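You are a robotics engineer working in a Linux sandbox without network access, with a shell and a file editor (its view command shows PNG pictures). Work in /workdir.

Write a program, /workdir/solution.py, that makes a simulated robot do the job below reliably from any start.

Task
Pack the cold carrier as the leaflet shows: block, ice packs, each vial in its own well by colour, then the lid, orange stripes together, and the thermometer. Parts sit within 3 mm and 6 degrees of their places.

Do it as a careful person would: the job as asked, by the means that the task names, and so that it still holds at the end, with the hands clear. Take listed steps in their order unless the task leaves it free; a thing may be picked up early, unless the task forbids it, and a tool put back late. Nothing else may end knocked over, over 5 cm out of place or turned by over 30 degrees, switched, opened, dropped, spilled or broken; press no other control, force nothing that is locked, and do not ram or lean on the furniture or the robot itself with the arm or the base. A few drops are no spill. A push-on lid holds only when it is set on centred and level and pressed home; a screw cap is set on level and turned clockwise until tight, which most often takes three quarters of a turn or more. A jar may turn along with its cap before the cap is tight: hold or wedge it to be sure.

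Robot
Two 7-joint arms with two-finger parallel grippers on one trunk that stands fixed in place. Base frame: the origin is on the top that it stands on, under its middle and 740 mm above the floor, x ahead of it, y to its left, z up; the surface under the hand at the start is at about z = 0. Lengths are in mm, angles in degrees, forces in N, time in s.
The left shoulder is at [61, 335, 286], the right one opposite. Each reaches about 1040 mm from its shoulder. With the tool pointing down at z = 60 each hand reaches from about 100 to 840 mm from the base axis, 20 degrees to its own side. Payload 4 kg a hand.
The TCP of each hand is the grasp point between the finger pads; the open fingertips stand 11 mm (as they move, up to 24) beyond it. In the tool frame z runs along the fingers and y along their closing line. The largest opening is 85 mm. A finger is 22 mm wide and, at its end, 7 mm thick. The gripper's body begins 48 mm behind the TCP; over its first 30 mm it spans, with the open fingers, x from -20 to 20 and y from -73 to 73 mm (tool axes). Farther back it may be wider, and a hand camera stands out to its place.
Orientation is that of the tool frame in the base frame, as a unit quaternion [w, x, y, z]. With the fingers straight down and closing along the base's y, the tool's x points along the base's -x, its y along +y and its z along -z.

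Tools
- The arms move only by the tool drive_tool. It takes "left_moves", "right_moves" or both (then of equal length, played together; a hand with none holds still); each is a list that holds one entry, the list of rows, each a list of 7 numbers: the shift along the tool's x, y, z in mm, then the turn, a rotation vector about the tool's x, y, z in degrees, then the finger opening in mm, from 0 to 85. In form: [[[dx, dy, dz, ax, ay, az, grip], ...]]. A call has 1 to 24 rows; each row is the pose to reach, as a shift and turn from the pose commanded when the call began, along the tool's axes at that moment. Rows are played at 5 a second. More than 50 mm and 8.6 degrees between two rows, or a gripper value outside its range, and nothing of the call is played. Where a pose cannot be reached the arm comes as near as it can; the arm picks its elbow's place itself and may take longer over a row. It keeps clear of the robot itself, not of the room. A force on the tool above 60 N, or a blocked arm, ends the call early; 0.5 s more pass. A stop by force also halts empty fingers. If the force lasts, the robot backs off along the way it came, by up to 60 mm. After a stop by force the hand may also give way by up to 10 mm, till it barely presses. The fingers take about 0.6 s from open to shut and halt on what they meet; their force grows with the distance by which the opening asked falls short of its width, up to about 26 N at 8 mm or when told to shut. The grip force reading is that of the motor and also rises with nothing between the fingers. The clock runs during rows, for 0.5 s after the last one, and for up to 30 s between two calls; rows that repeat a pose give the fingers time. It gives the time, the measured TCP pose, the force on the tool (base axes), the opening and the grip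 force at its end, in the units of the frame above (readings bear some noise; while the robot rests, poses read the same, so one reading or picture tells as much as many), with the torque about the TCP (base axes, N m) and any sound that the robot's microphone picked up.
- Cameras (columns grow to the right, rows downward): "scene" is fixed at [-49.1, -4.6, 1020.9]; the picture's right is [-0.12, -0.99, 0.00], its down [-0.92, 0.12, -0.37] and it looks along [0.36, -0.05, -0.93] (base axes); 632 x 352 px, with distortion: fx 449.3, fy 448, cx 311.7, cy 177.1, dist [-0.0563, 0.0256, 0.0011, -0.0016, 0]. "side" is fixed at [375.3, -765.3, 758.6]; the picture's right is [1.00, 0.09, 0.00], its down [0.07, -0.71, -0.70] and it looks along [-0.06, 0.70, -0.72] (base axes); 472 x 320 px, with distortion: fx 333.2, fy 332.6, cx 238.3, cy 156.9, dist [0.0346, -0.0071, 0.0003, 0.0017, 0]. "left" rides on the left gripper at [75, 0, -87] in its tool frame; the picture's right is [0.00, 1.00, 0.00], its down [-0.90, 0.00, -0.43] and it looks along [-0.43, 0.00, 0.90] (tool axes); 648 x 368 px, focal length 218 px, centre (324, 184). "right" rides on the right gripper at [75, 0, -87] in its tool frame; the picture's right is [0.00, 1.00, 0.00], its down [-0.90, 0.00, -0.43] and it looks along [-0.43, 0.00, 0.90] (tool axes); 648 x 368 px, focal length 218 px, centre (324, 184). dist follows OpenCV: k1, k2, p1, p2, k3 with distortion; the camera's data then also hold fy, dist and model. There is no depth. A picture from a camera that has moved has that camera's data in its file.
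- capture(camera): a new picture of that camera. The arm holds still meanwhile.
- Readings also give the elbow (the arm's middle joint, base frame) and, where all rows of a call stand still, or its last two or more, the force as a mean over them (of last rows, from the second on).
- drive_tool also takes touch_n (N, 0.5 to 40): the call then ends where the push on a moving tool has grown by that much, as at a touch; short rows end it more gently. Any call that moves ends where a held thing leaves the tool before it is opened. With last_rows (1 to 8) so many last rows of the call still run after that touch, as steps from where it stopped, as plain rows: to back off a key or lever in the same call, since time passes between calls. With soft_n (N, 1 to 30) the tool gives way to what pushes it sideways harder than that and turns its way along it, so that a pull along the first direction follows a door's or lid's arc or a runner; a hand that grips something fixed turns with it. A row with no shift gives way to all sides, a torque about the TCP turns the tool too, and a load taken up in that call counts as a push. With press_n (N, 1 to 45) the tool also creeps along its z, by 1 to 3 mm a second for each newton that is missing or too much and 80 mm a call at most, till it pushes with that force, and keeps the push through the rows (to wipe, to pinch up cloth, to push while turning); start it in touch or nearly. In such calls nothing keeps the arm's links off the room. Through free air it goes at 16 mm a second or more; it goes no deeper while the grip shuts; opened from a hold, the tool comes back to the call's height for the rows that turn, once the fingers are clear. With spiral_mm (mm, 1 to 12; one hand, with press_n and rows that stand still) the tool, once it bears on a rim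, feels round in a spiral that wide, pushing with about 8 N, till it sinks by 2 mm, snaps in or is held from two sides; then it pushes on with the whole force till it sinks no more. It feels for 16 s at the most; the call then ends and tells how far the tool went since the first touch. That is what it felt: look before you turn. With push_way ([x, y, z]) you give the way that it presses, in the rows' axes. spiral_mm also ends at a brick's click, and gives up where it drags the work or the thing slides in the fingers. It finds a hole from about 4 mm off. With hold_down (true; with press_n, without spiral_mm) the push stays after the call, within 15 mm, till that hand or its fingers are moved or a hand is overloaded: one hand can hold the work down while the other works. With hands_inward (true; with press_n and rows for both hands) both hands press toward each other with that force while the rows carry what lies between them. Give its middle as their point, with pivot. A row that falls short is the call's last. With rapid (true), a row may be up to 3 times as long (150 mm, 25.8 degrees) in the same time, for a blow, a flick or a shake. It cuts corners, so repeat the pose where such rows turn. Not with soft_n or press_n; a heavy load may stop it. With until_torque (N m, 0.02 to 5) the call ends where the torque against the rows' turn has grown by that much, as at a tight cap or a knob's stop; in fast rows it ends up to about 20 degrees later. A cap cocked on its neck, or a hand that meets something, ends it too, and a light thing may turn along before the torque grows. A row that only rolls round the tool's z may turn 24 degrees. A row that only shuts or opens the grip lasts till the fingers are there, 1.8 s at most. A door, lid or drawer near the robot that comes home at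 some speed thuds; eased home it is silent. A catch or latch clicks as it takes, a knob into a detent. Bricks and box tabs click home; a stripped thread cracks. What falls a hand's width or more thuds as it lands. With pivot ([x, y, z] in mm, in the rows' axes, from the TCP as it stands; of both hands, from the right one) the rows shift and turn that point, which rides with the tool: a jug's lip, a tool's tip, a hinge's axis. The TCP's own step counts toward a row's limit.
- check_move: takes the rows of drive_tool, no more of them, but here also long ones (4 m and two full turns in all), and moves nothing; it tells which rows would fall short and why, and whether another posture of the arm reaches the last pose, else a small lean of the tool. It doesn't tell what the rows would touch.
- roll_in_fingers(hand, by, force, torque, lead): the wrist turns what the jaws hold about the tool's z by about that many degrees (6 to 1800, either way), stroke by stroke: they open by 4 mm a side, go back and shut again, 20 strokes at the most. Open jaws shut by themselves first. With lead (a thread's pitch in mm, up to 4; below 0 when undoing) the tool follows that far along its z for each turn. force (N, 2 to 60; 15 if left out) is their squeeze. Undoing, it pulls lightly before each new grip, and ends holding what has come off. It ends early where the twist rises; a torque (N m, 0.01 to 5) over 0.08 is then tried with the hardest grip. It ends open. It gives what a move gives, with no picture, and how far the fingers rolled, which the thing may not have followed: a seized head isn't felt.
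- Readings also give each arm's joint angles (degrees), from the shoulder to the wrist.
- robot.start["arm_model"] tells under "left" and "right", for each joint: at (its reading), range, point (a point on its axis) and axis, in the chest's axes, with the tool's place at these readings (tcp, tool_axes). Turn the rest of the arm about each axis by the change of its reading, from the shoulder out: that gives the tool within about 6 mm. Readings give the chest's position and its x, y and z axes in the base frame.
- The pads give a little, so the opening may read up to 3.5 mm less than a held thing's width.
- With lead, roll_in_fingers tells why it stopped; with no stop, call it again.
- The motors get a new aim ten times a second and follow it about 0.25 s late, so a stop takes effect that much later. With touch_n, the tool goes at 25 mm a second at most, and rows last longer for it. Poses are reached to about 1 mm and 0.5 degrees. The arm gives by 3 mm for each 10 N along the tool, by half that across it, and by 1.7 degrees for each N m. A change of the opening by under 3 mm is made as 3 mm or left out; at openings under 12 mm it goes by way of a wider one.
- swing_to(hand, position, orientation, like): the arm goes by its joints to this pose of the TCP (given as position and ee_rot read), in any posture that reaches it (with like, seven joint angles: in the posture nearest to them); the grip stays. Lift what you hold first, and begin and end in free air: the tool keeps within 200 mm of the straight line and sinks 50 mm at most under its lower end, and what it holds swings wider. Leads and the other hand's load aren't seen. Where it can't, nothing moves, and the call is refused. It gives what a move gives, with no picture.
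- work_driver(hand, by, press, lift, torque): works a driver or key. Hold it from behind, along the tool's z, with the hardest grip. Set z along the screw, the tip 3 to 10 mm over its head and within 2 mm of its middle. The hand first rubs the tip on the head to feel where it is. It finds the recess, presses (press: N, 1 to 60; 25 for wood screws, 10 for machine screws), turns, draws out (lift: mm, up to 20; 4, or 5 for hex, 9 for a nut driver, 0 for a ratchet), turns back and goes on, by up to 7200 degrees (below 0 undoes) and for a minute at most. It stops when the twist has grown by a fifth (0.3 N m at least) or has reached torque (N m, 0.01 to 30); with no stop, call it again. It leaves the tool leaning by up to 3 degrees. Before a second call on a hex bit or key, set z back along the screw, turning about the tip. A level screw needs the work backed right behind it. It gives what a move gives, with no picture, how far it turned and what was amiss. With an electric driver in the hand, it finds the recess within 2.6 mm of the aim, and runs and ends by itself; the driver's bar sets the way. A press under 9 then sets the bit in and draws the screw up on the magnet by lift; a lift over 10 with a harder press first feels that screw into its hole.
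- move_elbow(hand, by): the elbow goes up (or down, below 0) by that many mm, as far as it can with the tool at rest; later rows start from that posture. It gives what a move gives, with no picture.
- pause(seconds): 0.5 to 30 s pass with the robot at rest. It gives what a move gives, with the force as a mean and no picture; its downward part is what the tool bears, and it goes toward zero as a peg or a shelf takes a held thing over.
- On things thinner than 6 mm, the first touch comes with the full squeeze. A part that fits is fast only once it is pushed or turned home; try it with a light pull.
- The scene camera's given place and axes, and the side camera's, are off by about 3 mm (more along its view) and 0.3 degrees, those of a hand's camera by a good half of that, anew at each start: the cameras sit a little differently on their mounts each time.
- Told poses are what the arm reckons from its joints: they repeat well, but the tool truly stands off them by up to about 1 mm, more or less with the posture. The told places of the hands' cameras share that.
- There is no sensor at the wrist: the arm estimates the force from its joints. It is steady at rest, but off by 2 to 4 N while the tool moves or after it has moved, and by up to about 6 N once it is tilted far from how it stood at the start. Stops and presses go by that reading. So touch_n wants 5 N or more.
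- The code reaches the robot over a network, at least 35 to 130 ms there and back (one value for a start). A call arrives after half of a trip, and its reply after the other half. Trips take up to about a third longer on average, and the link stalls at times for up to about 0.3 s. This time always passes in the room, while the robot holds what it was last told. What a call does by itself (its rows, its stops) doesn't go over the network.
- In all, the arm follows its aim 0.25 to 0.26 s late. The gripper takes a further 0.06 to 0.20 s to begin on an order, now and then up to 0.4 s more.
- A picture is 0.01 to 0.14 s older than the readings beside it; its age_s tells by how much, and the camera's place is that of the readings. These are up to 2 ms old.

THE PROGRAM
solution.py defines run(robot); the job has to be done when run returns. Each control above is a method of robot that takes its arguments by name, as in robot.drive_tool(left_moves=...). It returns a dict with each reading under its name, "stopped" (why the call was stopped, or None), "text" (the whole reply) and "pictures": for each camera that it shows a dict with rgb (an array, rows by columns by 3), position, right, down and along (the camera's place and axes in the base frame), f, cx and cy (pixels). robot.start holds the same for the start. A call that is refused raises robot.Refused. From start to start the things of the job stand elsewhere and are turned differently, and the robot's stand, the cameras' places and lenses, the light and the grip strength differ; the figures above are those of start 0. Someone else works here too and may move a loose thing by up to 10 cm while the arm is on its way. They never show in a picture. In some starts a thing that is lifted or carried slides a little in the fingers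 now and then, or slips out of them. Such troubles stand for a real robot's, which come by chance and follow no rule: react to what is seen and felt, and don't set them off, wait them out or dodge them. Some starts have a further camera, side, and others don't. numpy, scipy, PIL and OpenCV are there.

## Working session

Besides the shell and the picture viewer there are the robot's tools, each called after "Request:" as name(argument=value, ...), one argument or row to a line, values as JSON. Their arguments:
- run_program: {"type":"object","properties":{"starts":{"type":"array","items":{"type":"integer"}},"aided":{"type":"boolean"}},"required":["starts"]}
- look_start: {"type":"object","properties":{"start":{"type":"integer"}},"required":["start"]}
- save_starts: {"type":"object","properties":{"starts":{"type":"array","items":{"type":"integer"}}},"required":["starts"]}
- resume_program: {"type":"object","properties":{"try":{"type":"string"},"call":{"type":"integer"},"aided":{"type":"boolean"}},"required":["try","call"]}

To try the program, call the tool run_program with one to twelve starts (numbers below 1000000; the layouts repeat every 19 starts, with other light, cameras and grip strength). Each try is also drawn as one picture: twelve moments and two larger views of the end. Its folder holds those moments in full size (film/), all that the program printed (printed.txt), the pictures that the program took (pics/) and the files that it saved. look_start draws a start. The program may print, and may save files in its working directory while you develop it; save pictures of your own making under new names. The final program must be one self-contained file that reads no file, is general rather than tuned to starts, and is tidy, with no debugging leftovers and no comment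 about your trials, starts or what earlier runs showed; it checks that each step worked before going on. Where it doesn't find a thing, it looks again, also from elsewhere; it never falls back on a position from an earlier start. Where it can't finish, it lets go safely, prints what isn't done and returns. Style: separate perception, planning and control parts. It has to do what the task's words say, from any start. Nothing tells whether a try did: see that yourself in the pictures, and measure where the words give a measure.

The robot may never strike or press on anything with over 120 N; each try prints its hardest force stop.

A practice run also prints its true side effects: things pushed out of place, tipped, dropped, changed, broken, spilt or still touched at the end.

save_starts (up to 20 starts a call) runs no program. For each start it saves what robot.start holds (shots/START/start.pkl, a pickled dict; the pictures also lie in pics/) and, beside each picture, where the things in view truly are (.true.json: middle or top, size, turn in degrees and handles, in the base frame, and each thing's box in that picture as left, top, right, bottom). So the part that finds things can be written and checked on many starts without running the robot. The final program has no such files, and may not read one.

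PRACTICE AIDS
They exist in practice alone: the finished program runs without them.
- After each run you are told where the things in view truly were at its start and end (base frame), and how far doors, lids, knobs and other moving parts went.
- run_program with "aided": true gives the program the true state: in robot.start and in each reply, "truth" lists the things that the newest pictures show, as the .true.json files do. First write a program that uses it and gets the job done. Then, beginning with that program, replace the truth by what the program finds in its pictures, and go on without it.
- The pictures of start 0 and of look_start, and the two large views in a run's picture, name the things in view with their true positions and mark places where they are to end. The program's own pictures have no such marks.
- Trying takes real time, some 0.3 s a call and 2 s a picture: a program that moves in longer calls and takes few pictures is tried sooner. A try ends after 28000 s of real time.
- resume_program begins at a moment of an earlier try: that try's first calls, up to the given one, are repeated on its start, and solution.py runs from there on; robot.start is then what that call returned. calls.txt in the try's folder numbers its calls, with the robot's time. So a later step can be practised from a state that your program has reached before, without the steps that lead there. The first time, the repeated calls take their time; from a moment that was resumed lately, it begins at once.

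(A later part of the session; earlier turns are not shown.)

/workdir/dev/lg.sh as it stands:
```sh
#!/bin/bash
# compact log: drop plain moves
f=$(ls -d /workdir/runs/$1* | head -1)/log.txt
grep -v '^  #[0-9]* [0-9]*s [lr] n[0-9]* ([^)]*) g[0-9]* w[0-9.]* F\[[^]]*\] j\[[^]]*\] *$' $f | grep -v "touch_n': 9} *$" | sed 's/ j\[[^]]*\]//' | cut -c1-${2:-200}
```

```bash
cd /workdir; cat src/g_job.py src/f_control.py
```

```text
SURVEY = {"right": ((300, -260), (300, -40), (480, -40), (480, -260), (480, -480), (300, -480)),
          "left": ((300, 300), (300, 120), (480, 120), (480, 300), (480, 480), (300, 480))}
ATTEMPTS = 9
BACK_OFF = 50
HOPS = np.array([(3.5, 0), (-3.5, 0), (7, 0), (-7, 0), (0, 2), (0, -2)])  # across, along the pinch


class Packer:
    """Carries out the leaflet's steps, looking before and after each."""

    def __init__(self, robot):
        self.arms = {hand: Arm(robot, hand) for hand in SHOULDERS}
        self.scene = Scene()
        self.planner = Planner(self.scene)
        self.attempts = collections.Counter()

    def pack(self):
        self.first_survey()
        while self.undone():
            thing = self.scene.things[self.undone()[0]]
            self.attempts[thing] += 1
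            if self.attempts[thing] > ATTEMPTS:
                raise Unfinished(f"the {thing.name} won't go in")
            try:
                self.carry_out(thing)
            except Mishap as mishap:
                print(f"Trying again: {mishap}.")
                self.recover()

    def undone(self):
        if self.scene.things["base"].pose is None:
            return list(STEPS)
        return [name for name in STEPS if not self.scene.is_done(name)]

    # Moving about

    def take_first(self, arm, paths, goal):
        """Takes the first of the planned paths that the arm can follow; tells if there was one."""
        for path in itertools.islice(paths(arm.hand, arm.aim, goal, arm.opening, arm.load), 8):
            if len(path) < 4 or arm.can_follow(path):
                arm.follow(path)
                return True
        return False

    def travel(self, arm, goal):
        return self.take_first(arm, self.planner.routes, goal)

    def straighten(self, arm):
        """Brings the arm into the posture that the planner reckons with."""
        home = tool_pose((380, SHOULDERS[arm.hand][1], 350))
        for _ in range(4):
            if self.travel(arm, home) or not self.take_first(arm, self.planner.side_steps, home):
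                break
        if arm.aim[2, 3] < home[2, 3] - 10:
            arm.rise(home[2, 3] - arm.aim[2, 3])
        arm.swing(home)

    def move(self, arm, goal):
        if not self.travel(arm, goal):
            self.straighten(arm)
            if not self.travel(arm, goal):
                self.planner.failures.append((arm.hand, goal))
                raise Mishap(f"the {arm.hand} hand has no way to {goal[:3, 3].round()}")

    def clear_above(self, arm, pose, height):
        """The lowest clear pose for the hand that is at least that high over another one."""
        return self.planner.in_the_clear(arm.hand, raised(pose, height), arm.opening, arm.load)

    def park(self, arm):
        if max(apart(arm.aim, parking(arm.hand))) > 10:
            self.move(arm, parking(arm.hand))

    def use(self, hand):
        """The arm of that hand, with the other one out of its way."""
        for arm in self.arms.values():
            if arm.hand != hand:
                self.park(arm)
        return self.arms[hand]

    # Looking

    def first_survey(self):
        """Calibrates the hand cameras on the open fingers and finds everything on the table."""
        views = []
        for hand, points in SURVEY.items():
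            arm, shots = self.use(hand), []
            self.straighten(arm)
            for point in points:
                self.move(arm, tool_pose((*point, 300)))
                shots.append(arm.take_picture())
            arm.lens = calibrate([picture for picture, _, _ in shots])
            views += [View(picture, told @ arm.lens, 85) for picture, told, _ in shots]
            if np.mean([view.glare.mean() for view in views[-len(shots):]]) > 0.2:
                self.planner.dazzled.add(hand)
        if len(self.planner.dazzled) == 1:
            points = np.array([(*point, 0) for point in SURVEY[min(self.planner.dazzled)][:4]])
            views += self.look_over(points, 300)
        self.scene.find_missing(views)

    def look_from(self, arm, poses):
        """The views, each with the tool's pose, from those of the poses that can be reached."""
        seen = []
        for pose in poses:
            if next(self.planner.routes(arm.hand, arm.aim, pose, arm.opening, arm.load), None):
                self.move(arm, pose)
                seen.append(arm.look())
        if not seen:
            raise Mishap("there is no place to look from")
        return seen

    def look_over(self, points, distance):
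        """Views of points on the table. Each hand takes its side, or all if they lie together;
        a dazzled one takes only what the other can't reach."""
        sides = points[:, 1]
        if np.ptp(sides) <= 300:
            sides = np.full(len(points), sides.mean())
        sides = sides - sum(SHOULDERS[hand][1] for hand in self.planner.dazzled)
        views = []
        for hand, own in (("right", points[sides <= 0]), ("left", points[sides > 0])):
            poses = [self.planner.viewpoint(hand, point, distance) for point in own]
            poses = [pose for pose in poses if pose is not None]
            if poses:
                arm = self.use(hand)
                arm.order = 85
                views += [view for view, _ in self.look_from(arm, poses)]
        return views

    def seek(self, thing):
        """Looks for a lost thing round its last place, then all over the table."""
        rounds = [(spots((300, 480), range(-480, 481, 192), [0]), 300, TABLE),
                  (spots((200, 360, 520), range(-480, 481, 160), [0]), 190, TABLE)]
        if thing.last_place is not None:
            ring = thing.last_place * [1, 1, 0] + spots((-55, 55), (-70, 70), [0])[[0, 2, 3, 1]]
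            rounds.insert(0, (ring, 190, around(thing.last_place, 170)))
        for points, distance, area in rounds:
            views = self.look_over(points[np.argsort(points[:, 1], kind="stable")], distance)
            if self.scene.find(thing, views, area):
                self.scene.review(views, thing)
                return
        if not thing.refuted:
            raise Unfinished(f"the {thing.name} is not to be found")
        thing.refuted.clear()
        raise Mishap(f"the {thing.name} has been overlooked")

    def close_viewpoints(self, arm, thing, holding):
        """Two poses to look at a thing from, the first if possible behind one that holds it."""
        distance = 140 if thing.doubtful else 70
        hover = None
        if tilt(holding) > 158:
            hover = self.planner.in_the_clear(arm.hand, holding @ shift(z=-distance), arm.opening)
        if hover is None:
            hover = self.planner.viewpoint(arm.hand, thing.middle, distance + 25, holding)
        if hover is None:
            self.planner.failures.append((arm.hand, holding))
            raise Mishap(f"there is no room to look at the {thing.name}")
        return [hover] + self.planner.beside(arm.hand, hover, 70, arm.opening)[:1]

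    def inspect(self, arm, thing, pick):
        """Measures a thing from nearby, and ends near the pose to pick it."""
        poses = self.close_viewpoints(arm, thing, pick)[::-1]
        views = [view for view, _ in self.look_from(arm, poses)]
        if not self.scene.find(thing, views, around(thing.middle, 115), [thing.pose]):
            self.scene.refute(thing)
            raise Mishap(f"the {thing.name} is not where it was")
        self.scene.review(views, thing)

    # The steps

    def targets(self, thing):
        """The poses in which a part counts as seated, each with how much less it is wanted."""
        seat = self.scene.seat(thing.name)
        return [(seat @ turned, 60 * (thing.turn_known and index > 0))
                for index, turned in enumerate(symmetries(thing.shape))]

    def plan(self, thing, hands):
        """The best transfer, and whether it ends in the seat rather than at a stop on the way."""
        tools = {hand: self.arms[hand].aim for hand in hands}
        if self.scene.is_seated(thing.name):
            return next(self.planner.transfers(tools, thing, self.targets(thing)[:1]), None), True
        direct = next(self.planner.transfers(tools, thing, self.targets(thing)), None)
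        if direct and direct.cost < 260:
            return direct, True
        detour = next(self.planner.detours(tools, thing, self.targets(thing)), None)
        if direct and not (detour and detour.cost < direct.cost + 80):
            return direct, True
        return detour, False

    def carry_out(self, thing):
        for needed in (self.scene.things["base"], thing):
            if needed.pose is None:
                self.seek(needed)
        for _ in range(4):
            transfer, direct = self.plan(thing, self.arms)
            if transfer is None:
                thing.doubtful |= self.attempts[thing] > 1
                self.scene.refute(thing)
                raise Mishap(f"the {thing.name} can't be taken where it seems to be")
            arm, expected, from_afar = self.use(transfer.hand), thing.middle, thing.doubtful
            arm.order = transfer.opening
            self.inspect(arm, thing, transfer.pick)
            if self.scene.is_done(thing.name):
                return
            if norm(thing.middle - expected) < 20 and (thing.doubtful or not from_afar):
                transfer, direct = self.plan(thing, [arm.hand])
                if transfer is not None:
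                    break
        else:
            raise Mishap(f"the {thing.name} doesn't stay where it is seen")
        in_its_hole = self.scene.is_seated(thing.name)
        self.pick(arm, thing, transfer)
        if in_its_hole:
            self.turn_in_place(arm, transfer)
        elif direct:
            self.insert(arm, thing)
        else:
            return self.set_down(arm, transfer)
        self.verify(arm, thing)

    def pick(self, arm, thing, transfer):
        arm.order = transfer.opening
        above = self.clear_above(arm, transfer.pick, 25)
        self.planner.failures.append((arm.hand, transfer.pick))
        if above is None:
            raise Mishap(f"there is no room over the {thing.name}")
        self.move(arm, above)
        if arm.lower(transfer.pick, 9, stops=(12,)):
            if arm.pose[2, 3] > transfer.pick[2, 3] + 3:
                raise Mishap(f"the fingers met something on the way to the {thing.name}")
            arm.rise(1)
        arm.grip(0)
        if abs(arm.width - transfer.grasp.width) > 4:
            if thing.doubtful:
                self.scene.refute(thing)
            arm.grip(transfer.opening)
            raise Mishap(f"the fingers didn't close on the {thing.name}")
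        self.planner.failures.pop()
        off = (inv(arm.pose) @ transfer.pick)[:3, 3] * [1, 0, 1]
        arm.load = Thing(thing.name, thing.shape, shift(*off) @ inv(transfer.grasp.pose))
        arm.grasp = transfer.grasp
        self.scene.lose(thing)

    def placing(self, arm, targets):
        """The best way to bring the thing in the fingers to one of the targets; where the fingers
        lack room, a little short of it."""
        grasp = Grasp(inv(arm.load.pose), arm.grasp.width, 0)
        thing = self.scene.things[arm.load.name]
        if thing.shape is not LID:
            targets = targets + [(raised(pose, 4), cost + 150) for pose, cost in targets]
        transfer = next(self.planner.transfers({arm.hand: arm.aim}, thing, targets, [grasp]), None)
        if transfer is None:
            raise Mishap(f"the {thing.name} can't be put in the way it is held")
        return transfer

    def line_up(self, arm, thing):
        """Measures the load and the carrier from over the seat; gives the transfer that is left."""
        step, height = STEPS[thing.name], 25
        spread = 55 + 2 * np.abs(carry(arm.load.pose, thing.shape.skin)[:, 1]).max()
        for _ in range(4):
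            place = self.placing(arm, self.targets(thing)).place
            hover = self.clear_above(arm, place, step.depth + height)
            if hover is None:
                raise Mishap("there is no room over the carrier")
            sides = self.planner.beside(arm.hand, hover, spread, arm.opening, arm.load)
            seen = self.look_from(arm, sides[:2] + [hover])
            close = [view.from_tool(tool) for view, tool in seen[-2:]]
            held = measure_load(arm.load, close, arm.width, -arm.aim[2, :3])
            if held is None and self.attempts[thing] == 1:
                raise Mishap(f"the {thing.name} hangs in the fingers in an unknown way")
            held = arm.load.pose if held is None else held
            dial = read_dial(held, close) if thing.shape is THERMOMETER else None
            if dial is not None:
                held[:3, :3], thing.turn_known = dial[:3, :3], True
            arm.load.pose = held
            views = [view.past(Thing(thing.name, thing.shape, tool @ held)) for view, tool in seen]
            if not self.scene.follow_carrier(views):
                height += 70
                continue
            if step.support == "block":
                self.scene.refine_block(views)
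            transfer = self.placing(arm, self.targets(thing))
            if max(apart(transfer.place, place)) < (20 if height == 25 else 4):
                return transfer
            height = 25
        raise Mishap("the carrier is not to be seen")

    def insert(self, arm, thing):
        depth = STEPS[thing.name].depth
        for _ in range(3):
            transfer = self.line_up(arm, thing)
            if self.feel_in(arm, transfer.place, depth):
                if thing.shape is LID:
                    arm.press(20)
                    arm.press(4)
                return self.let_go(arm, transfer.release)
            arm.rise(depth + 30 + transfer.place[2, 3] - arm.pose[2, 3])
        raise Mishap(f"the {thing.name} doesn't find its hole")

    def feel_in(self, arm, place, depth):
        """Lowers the load into its hole; tells whether it has come to bear deep in it.

        A round thing would swivel in the fingers if it were dragged, so it hops in search of its
        hole; the others slide round in a spiral.
        """
        def height():
            return arm.pose[2, 3] - place[2, 3]

        if not arm.lower(raised(place, -10), 7, stops=(depth + 23, depth + 14)):
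            return False
        if arm.load.shape.round:
            for hop in HOPS @ [np.cross(place[:3, 1], [0, 0, 1]), place[:3, 1]]:
                if depth - 10 < height() < depth + 10:
                    aside = shift(*hop)
                    arm.follow([raised(arm.aim, 8), aside @ raised(place, height() + 8)])
                    if not arm.lower(aside @ raised(place, -10), 7):
                        return False
            if 2.5 < height() < depth - 10:
                arm.press(12)
        elif 2.5 < height() < depth + 10:
            arm.press(12)
            if height() > max(2.5, depth - 15):
                arm.press(12, spiral_mm=4)
        return height() < max(4, depth - 13) and norm((arm.pose - place)[:2, 3]) < 9

    def turn_in_place(self, arm, transfer):
        """Turns a part that sits in its hole, by the way round that the wrist allows."""
        short, long = (glide(arm.aim, transfer.place, long_way) for long_way in (False, True))
        arm.follow(short if can_pass(arm.hand, short) else long)
        arm.follow([transfer.place])
        self.let_go(arm, transfer.release)

    def set_down(self, arm, transfer):
        above = self.clear_above(arm, transfer.place, 30)
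        if above is None:
            self.planner.failures.append((arm.hand, transfer.place))
            raise Mishap(f"there is no room to set the {arm.load.name} down")
        self.move(arm, above)
        arm.lower(raised(transfer.place, -40), 6)
        self.let_go(arm, transfer.release)

    def let_go(self, arm, opening):
        load, arm.load = arm.load, None
        self.scene.things[load.name].pose = arm.pose @ load.pose
        arm.grip(opening)
        arm.rise(BACK_OFF)

    def verify(self, arm, thing):
        """Looks whether a part has stayed where it was let go."""
        arm.order, thing.doubtful = 60, False
        poses = self.close_viewpoints(arm, thing, raised(arm.aim, -BACK_OFF))
        views = [view for view, _ in self.look_from(arm, poses)]
        if thing.shape is not LID:
            self.scene.follow_carrier(views)
        if self.scene.find(thing, views, None, [thing.pose]) and self.scene.is_seated(thing.name):
            return
        if not self.scene.find(thing, views, around(thing.middle, 115), [thing.pose]):
            self.scene.lose(thing)

    # Mishaps

    def recover(self):
        """Brings the hands into a safe state: empty, and clear of everything."""
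        for arm in self.arms.values():
            for attempt in range(6):
                try:
                    self.clear_hand(arm, attempt)
                    break
                except Mishap as mishap:
                    print(f"While putting things right, {mishap}.")
            else:
                raise Unfinished(f"the {arm.hand} hand can't be cleared")

    def clear_hand(self, arm, attempt):
        if arm.load and arm.width < 2:
            thing = self.scene.things[arm.load.name]
            thing.last_place, arm.load = carry(arm.pose @ arm.load.pose, thing.shape.middle), None
        if arm.load:
            arm.grasp = Grasp(arm.grasp.pose, arm.width, 0)
        if arm.pose[2, 3] < 200:
            arm.rise(60)
        if arm.load:
            ways = list(self.planner.ways_out(arm.hand, arm.aim, arm.load, arm.grasp.width))
            if not ways:
                raise Mishap(f"there is no place for the {arm.load.name}")
            self.set_down(arm, ways[attempt % len(ways)])

    def leave(self):
        """Lets go safely of whatever is still held, and takes the hands away."""
        for arm in self.arms.values():
            with contextlib.suppress(Mishap):
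                if arm.load:
                    arm.lower(raised(arm.aim, -arm.aim[2, 3]), 6)
                    self.let_go(arm, arm.width + 14)
            with contextlib.suppress(Mishap):
                self.park(arm)


def run(robot):
    packer = Packer(robot)
    try:
        packer.pack()
        print("The carrier is packed.")
    except (Mishap, Unfinished) as trouble:
        print(f"Stopped: {trouble}. Not done: {', '.join(packer.undone())}.")
    packer.leave()
# ======================================================================================
# Control
# ======================================================================================


EASY_POSTURE = [0, 5, 0, 95, 0, 80, 0]


class Mishap(Exception):
    """An attempt has gone wrong; the step can be tried again."""


class Unfinished(Exception):
    """The job can't be finished."""


class Arm:
    """One arm with its gripper and its camera, driven in the base frame."""

    def __init__(self, robot, hand):
        self.robot, self.hand = robot, hand
        self.reading = robot.start
        self.bias = np.zeros(3)  # of the position that is read, against that of the camera
        self.lens = np.eye(4)    # the camera's true pose in its told frame
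        self.aim = self.pose     # the pose that the present command stands for
        self.order = 85          # the opening that is asked for
        self.load = None         # the thing in the fingers, with its pose in the tool's frame
        self.grasp = None

    @property
    def pose(self):
        w, x, y, z = self.reading[f"{self.hand}_ee_rot"]
        pose = shift(*(self.reading[f"{self.hand}_position"] - self.bias))
        pose[:3, :3] = Rotation.from_quat([x, y, z, w]).as_matrix()
        return pose

    @property
    def width(self):
        return self.reading[f"{self.hand}_gripper_width"]

    @property
    def opening(self):
        return self.grasp.width if self.load else min(self.order, 85)

    def _rows(self, poses):
        rows, turned = [], np.zeros(3)
        for step in inv(self.aim) @ np.array(poses):
            short = rotation_vector(step)
            turned = min(short, short - 360 * unit(short), key=lambda vector: norm(vector - turned))
            rows.append([*step[:3, 3].tolist(), *turned.tolist(), float(min(self.order, 85))])
        return {f"{self.hand}_moves": [rows]}

    def _drive(self, poses, **options):
        """Plays one call; tells whether the tool has come to its last pose."""
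        try:
            self.reading = self.robot.drive_tool(**self._rows(poses), **options)
        except self.robot.Refused as refusal:
            raise Mishap(f"a move was refused: {refusal}") from refusal
        distance, angle = apart(self.pose, poses[-1])
        unhindered = not self.reading["stopped"] and "press_n" not in options
        arrived = unhindered and distance < 6 and angle < 4
        miss = inv(poses[-1]) @ self.pose
        self.aim = (poses[-1] @ shift(*0.65 * miss[:3, 3]) @ turn(*0.4 * rotation_vector(miss))
                    if arrived else self.pose)
        if self.load and abs(self.width - self.grasp.width) > 5:
            raise Mishap(f"the {self.load.name} has slipped")
        return arrived

    def can_follow(self, path):
        rows = path[::-1][::len(path) // 24 + 1][::-1]
        try:
            return "fall short" not in self.robot.check_move(**self._rows(rows))["text"]
        except self.robot.Refused:
            return False

    def follow(self, path):
        path = path + path[-1:]
        for first in range(0, len(path), 23):
            if not self._drive(path[first:first + 23]):
                raise Mishap(f"the {self.hand} arm was stopped on its way")

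    def swing(self, pose):
        """Goes by the joints to a pose high over the table, into a posture with the elbow up."""
        x, y, z, w = Rotation.from_matrix(pose[:3, :3]).as_quat().tolist()
        try:
            self.reading = self.robot.swing_to(hand=self.hand, position=pose[:3, 3].tolist(),
                                               orientation=[w, x, y, z], like=EASY_POSTURE)
        except self.robot.Refused as refusal:
            raise Mishap(f"a swing was refused: {refusal}") from refusal
        self.aim = self.pose

    def rise(self, height):
        goal = raised(self.aim, height)
        self._drive(glide(self.aim, goal, spacing=20) + [goal])

    def lower(self, pose, force, stops=()):
        """Sinks to a pose unless it touches something first; tells whether it did.

        At the heights given as stops it halts, which lets it take out its error.
        """
        for height in (*stops, 0):
            goal = raised(pose, height)
            if height == 0 or goal[2, 3] < self.aim[2, 3] - 3:
                path = glide(self.aim, goal, spacing=max(3.0, apart(self.aim, goal)[0] / 22))
                self._drive(path + path[-1:], touch_n=force)
                if self.reading["stopped"]:
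                    return True
        return False

    def press(self, force, **options):
        """Pushes straight down; the push stays till the tool is moved."""
        self._drive([self.aim] * 6, press_n=force, push_way=(-self.aim[2, :3]).tolist(), **options)

    def grip(self, opening):
        self.order = opening
        self._drive([self.aim])

    def take_picture(self):
        """A picture, the camera's told pose and the tool's pose."""
        picture = self.robot.capture(camera=self.hand)["pictures"][self.hand]
        told = shift(*picture["position"])
        axes = np.column_stack([picture["right"], picture["down"], picture["along"]])
        told[:3, :3] = Rotation.from_matrix(axes).as_matrix()
        tool = told @ inv(CAMERA_MOUNT)
        self.bias += 0.3 * (self.pose - tool)[:3, 3]
        return picture, told, tool

    def look(self):
        picture, told, tool = self.take_picture()
        return View(picture, told @ self.lens, self.width), tool
```

```bash
cd /workdir; for r in 032_start141 032_start142 032_start143 032_start145; do echo == $r; cat runs/$r/printed.txt | grep -v "^\[" | head -20; done; cd dev; ./lg.sh 032_start141 110 | tail -50
```

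```text
== 032_start141
Trying again: the fingers didn't close on the lid.
The carrier is packed.
calls 368 time 460.4 cpu 74
== 032_start142
The carrier is packed.
calls 459 time 587.7 cpu 104
== 032_start143
The carrier is packed.
calls 483 time 645.0 cpu 117
== 032_start145
Trying again: the first ice pack has slipped.
Trying again: the blue vial has slipped.
The carrier is packed.
calls 422 time 535.4 cpu 96
find[58] base ok 0.59/0.38 hint 0.59 [356.7,194.0,25.5 t0.9 y-7.1] err(-0.3,1.0,-0.5) true t0 y-7.0  0.6s
block [357.4,194.0,45.6 t0.9 y-7.2] err(-0.6,1.0,0.6) true t0 y-7.0 vs seat 1.16 0.16
   place (389.6,174.7,96.7 l1 y128)
  #285 360s l n6 (389.2,173.4,136.2 l0 y128) g0 w13.2 F[-1, 1, -1] {'touch_n': 7}
  #286 362s l n5 (390.1,173.8,126.8 l0 y128) g0 w13.2 F[1, 0, 0] {'touch_n': 7}
  #287 365s l n15 (390.0,174.5,96.7 l0 y128) g0 w13.2 F[0, 0, 2] {'touch_n': 7} STOP row 12 (left hand): touch
== let_go left 
== verify left blue vial
find[59] packed carrier ok 0.59/0.07 hint 0.59 [356.7,194.5,24.8 t1.0 y-6.9] err(-0.3,1.5,-1.2) true t0 y-7.0 
find[60] blue vial ok 0.54/0.00 hint 0.54 [389.8,175.9,64.6 t0.0 y23.0] err(-0.2,0.9,-0.4) true t0 y-74.0  0.1
== carry_out lid
== inspect left lid 
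find[61] lid ok 0.75/0.18 hint 0.75 [444.2,419.5,61.9 t0.0 y-88.5] err(-0.8,0.5,-1.1) true t0 y-88.0  0.6s
== pick left lid c11 pick(444.2,419.5,113.0 l0 y91) place(357.5,192.7,137.7 l1 y173) o38/30
!! MISHAP the fingers didn't close on the lid
== recover 
== carry_out lid
== inspect left lid 
find[62] lid ok 0.76/0.21 hint 0.07 [385.7,434.3,61.8 t0.0 y-85.1] err(-0.3,1.3,-1.2) true t0 y-85.0  0.7s
== inspect left lid 
find[63] lid ok 0.72/0.21 hint 0.72 [385.7,434.0,61.7 t0.1 y-85.0] err(-0.3,1.0,-1.3) true t0 y-85.0  0.7s
== pick left lid c11 pick(385.7,434.1,112.7 l0 y95) place(357.5,192.7,137.7 l1 y173) o38/30
== insert left lid
load[64] kept 0.72 slid 0.73 foot moved [ 0.  -0.  -0.2] turn [-0.  -0.  -0.1] [357.7,193.8,152.2 t1.2 y-6.9] 
find[65] packed carrier ok 0.49/0.04 hint 0.49 [356.8,194.8,25.3 t0.9 y-7.1] err(-0.2,1.8,-0.7) true t0 y-7.0 
   place (357.2,193.2,138.6 l1 y173)
  #329 411s l n15 (357.3,192.4,161.5 l1 y173) g0 w16.0 F[1, 0, -1] {'touch_n': 7}
  #330 412s l n4 (357.5,192.4,153.1 l1 y173) g0 w16.0 F[-1, 0, -2] {'touch_n': 7}
  #331 414s l n10 (357.3,193.0,139.5 l1 y173) g0 w16.0 F[-1, 0, -3] {'touch_n': 7} STOP row 8 (left hand): tou
  #332 416s l n6 (357.4,192.9,139.5 l1 y173) g0 w16.0 F[-6, 3, 18] {'press_n': 20}
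  #333 418s l n6 (357.2,192.6,139.4 l1 y173) g0 w16.0 F[-1, 0, 3] {'press_n': 4}
== let_go left 
== verify left lid
find[66] lid ok 0.74/0.00 hint 0.74 [357.1,193.4,87.8 t0.1 y-7.2] err(-0.9,0.4,-1.2) true t0 y-7.0  0.1s
== carry_out thermometer
== inspect left thermometer 
find[67] thermometer ok 0.75/0.36 hint 0.75 [454.8,-179.4,27.5 t0.0 y-91.5] err(-0.2,0.6,-0.5) true t0 y-92.0 
== pick left thermometer c23 pick(454.8,-179.4,63.2 l0 y118) place(416.9,220.1,137.5 l0 y-157) o54/46
== insert left thermometer
load[68] kept 0.53 slid 0.62 foot moved [-1.5 -0.  -0.3] turn [ 0.  -2.1  0. ] [416.3,220.2,163.0 t2.2 y-7.4] 
find[69] lid ok 0.79/0.32 hint 0.79 [357.1,193.4,88.1 t0.1 y-7.2] err(-0.9,0.4,-0.9) true t0 y-7.0  0.9s
   place (416.1,219.6,137.2 l2 y-157)
  #358 446s l n6 (416.9,218.9,185.7 l2 y-157) g0 w31.5 F[-2, 1, 0] {'touch_n': 7}
  #359 447s l n5 (416.1,218.7,176.7 l2 y-157) g0 w31.5 F[-2, 0, 0] {'touch_n': 7}
  #360 451s l n18 (416.9,219.0,137.1 l2 y-157) g0 w31.5 F[-2, 0, 1] {'touch_n': 7} STOP row 16 (left hand): to
== let_go left 
== verify left thermometer
find[70] lid ok 0.70/0.10 hint 0.70 [357.0,193.3,87.8 t0.0 y-7.3] err(-1.0,0.3,-1.2) true t0 y-7.0  0.7s
find[71] thermometer ok 0.56/0.00 hint 0.56 [417.4,220.0,101.8 t0.0 y-8.1] err(-0.6,1.0,-0.2) true t0 y-8.0 ne
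== leave 
```

```bash
cd /workdir/dev; ./lg.sh 032_start142 100 | grep -v "^  #\|^find\|^load\|^   place\|let_go\|verify\|insert" | head -60; ./lg.sh 032_start143 100 | grep -v "^  #\|^find\|^load\|^   place\|let_go\|verify\|insert" | head -60
```

```text
== carry_out block
== inspect right block 
== pick right block c30 pick(378.4,-214.7,68.1 l10 y-168) place(189.9,-47.0,75.3 l10 y-134) o76/68
== carry_out first ice pack
== inspect left first ice pack 
== pick left first ice pack c44 pick(209.6,157.1,80.3 l10 y-180) place(143.7,-98.5,93.3 l10 y136) o4
== carry_out second ice pack
== inspect right second ice pack 
== pick right second ice pack c42 pick(207.4,258.1,82.3 l1 y180) place(236.0,0.3,89.4 l0 y135) o40/3
== carry_out green vial
== inspect right green vial 
== pick right green vial c33 pick(265.5,-384.4,60.7 l10 y166) place(155.4,-60.0,97.6 l10 y-105) o35/
block [188.6,-48.2,46.3 t0.1 y45.4] err(0.6,0.8,1.3) true t0 y45.0 vs seat 1.12 0.17
== carry_out red vial
== inspect left red vial 
== pick left red vial c24 pick(196.2,-235.0,60.8 l0 y79) place(179.1,-37.9,98.4 l0 y90) o35/27
block [187.7,-49.8,44.7 t0.1 y45.2] err(-0.3,-0.8,-0.3) true t0 y45.0 vs seat 1.28 0.18
== carry_out white vial
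== inspect right white vial 
== inspect right white vial 
== pick right white vial c85 pick(152.5,-347.8,59.6 l40 y178) place(208.2,-4.6,98.5 l40 y-120) o35/2
block [188.5,-48.4,46.2 t0.1 y45.3] err(0.5,0.6,1.2) true t0 y45.0 vs seat 1.62 0.09
== carry_out yellow vial
== inspect right yellow vial 
== pick right yellow vial c37 pick(227.9,-476.1,57.2 l10 y150) place(172.7,-81.1,98.0 l10 y-44) o35/
block [188.5,-47.9,46.4 t0.1 y45.4] err(0.5,1.1,1.4) true t0 y45.0 vs seat 2.05 0.23
block [188.1,-47.9,46.4 t0.2 y45.4] err(0.1,1.1,1.4) true t0 y45.0 vs seat 1.94 0.13
== carry_out black vial
== inspect right black vial 
== pick right black vial c31 pick(264.9,-231.9,60.6 l10 y-153) place(197.4,-55.0,97.7 l10 y-75) o35/
block [188.2,-47.7,46.3 t0.5 y45.2] err(0.2,0.3,1.3) true t0 y45.0 vs seat 1.28 0.35
== carry_out blue vial
== inspect right blue vial 
== pick right blue vial c45 pick(265.7,-303.4,62.9 l20 y-123) place(217.6,-28.6,100.2 l21 y-45) o35/
block [187.7,-47.4,46.5 t0.7 y45.2] err(-0.3,0.6,1.5) true t0 y45.0 vs seat 1.23 0.34
== carry_out lid
== inspect left lid 
== pick left lid c14 pick(366.5,235.8,112.8 l0 y-180) place(187.7,-45.2,140.2 l1 y-134) o38/30
== carry_out thermometer
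== inspect right thermometer 
== pick right thermometer c284 pick(482.2,-319.5,26.1 l45 y82) place(500.0,-481.8,26.6 l45 y-90) o54
== set_down right c284 pick(482.2,-319.5,26.1 l45 y82) place(500.0,-481.8,26.6 l45 y-90) o54/46
== carry_out thermometer
== inspect right thermometer 
== pick right thermometer c133 pick(500.0,-446.0,30.4 l35 y92) place(217.6,15.9,135.8 l55 y-179) o54
== carry_out thermometer
== inspect left thermometer 
== pick left thermometer c24 pick(201.5,14.9,139.0 l0 y34) place(203.3,15.7,138.9 l0 y-134) o54/46
== leave 
== carry_out block
== inspect left block 
== pick left block c20 pick(455.0,-27.1,64.6 l0 y118) place(373.8,195.2,73.4 l0 y173) o76/68
== carry_out first ice pack
== inspect left first ice pack 
== pick left first ice pack c35 pick(303.7,471.2,80.0 l10 y-180) place(305.8,198.6,91.7 l10 y83) o40
== carry_out second ice pack
== inspect left second ice pack 
== pick left second ice pack c36 pick(304.4,371.1,80.1 l10 y-180) place(440.5,181.5,91.9 l10 y83) o4
== carry_out green vial
== inspect right green vial 
== pick right green vial c25 pick(417.0,-254.0,57.3 l0 y-161) place(341.2,211.9,96.1 l0 y-157) o35/2
block [373.2,195.2,45.9 t0.2 y-6.7] err(0.2,1.2,0.9) true t0 y173.0 vs seat 0.49 0.09
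== carry_out red vial
== inspect left red vial 
== pick left red vial c3 pick(288.2,-32.3,60.3 l0 y121) place(374.6,209.3,98.3 l0 y158) o35/27
block [373.4,194.4,44.7 t0.1 y-7.3] err(0.4,0.4,-0.3) true t0 y173.0 vs seat 1.20 0.28
== carry_out white vial
== inspect left white vial 
== pick left white vial c9 pick(289.2,-106.6,60.3 l0 y124) place(408.2,204.1,96.7 l0 y158) o35/27
block [373.5,194.3,44.7 t0.2 y-7.3] err(0.5,0.3,-0.3) true t0 y173.0 vs seat 1.28 0.28
== carry_out yellow vial
== inspect left yellow vial 
== pick left yellow vial c40 pick(364.1,-259.2,57.3 l0 y123) place(337.9,184.7,96.7 l0 y83) o35/22
block [373.5,194.2,44.8 t0.3 y-7.4] err(0.5,0.2,-0.2) true t0 y173.0 vs seat 0.76 0.37
== carry_out black vial
== inspect left black vial 
== pick left black vial c15 pick(353.2,-30.4,60.3 l0 y128) place(372.2,179.9,96.7 l0 y83) o35/22
block [373.5,194.3,45.2 t0.4 y-7.2] err(0.5,0.3,0.2) true t0 y173.0 vs seat 1.01 0.15
== carry_out blue vial
== inspect left blue vial 
== pick left blue vial c22 pick(354.3,-105.8,60.3 l0 y125) place(405.8,176.0,96.6 l0 y83) o35/22
block [373.6,194.6,44.7 t0.4 y-7.1] err(0.6,0.6,-0.3) true t0 y173.0 vs seat 1.26 0.09
== carry_out lid
== inspect left lid 
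== pick left lid c64 pick(500.5,452.7,115.6 l10 y-179) place(371.4,194.0,141.1 l10 y-7) o38/30
== carry_out thermometer
== seek thermometer
== inspect right thermometer 
== pick right thermometer c216 pick(579.3,-86.9,43.2 l15 y-86) place(500.0,-262.6,44.1 l0 y180) o34/
== set_down right c216 pick(579.3,-86.9,43.2 l15 y-86) place(500.0,-262.6,44.1 l0 y180) o34/26
== carry_out thermometer
== inspect left thermometer 
== pick left thermometer c127 pick(494.1,-245.6,29.6 l35 y92) place(428.9,234.0,136.4 l55 y-67) o54/
== carry_out thermometer
== inspect left thermometer 
== pick left thermometer c20 pick(434.7,220.3,137.6 l0 y88) place(434.6,220.5,137.5 l0 y-127) o54/46
== leave 
```

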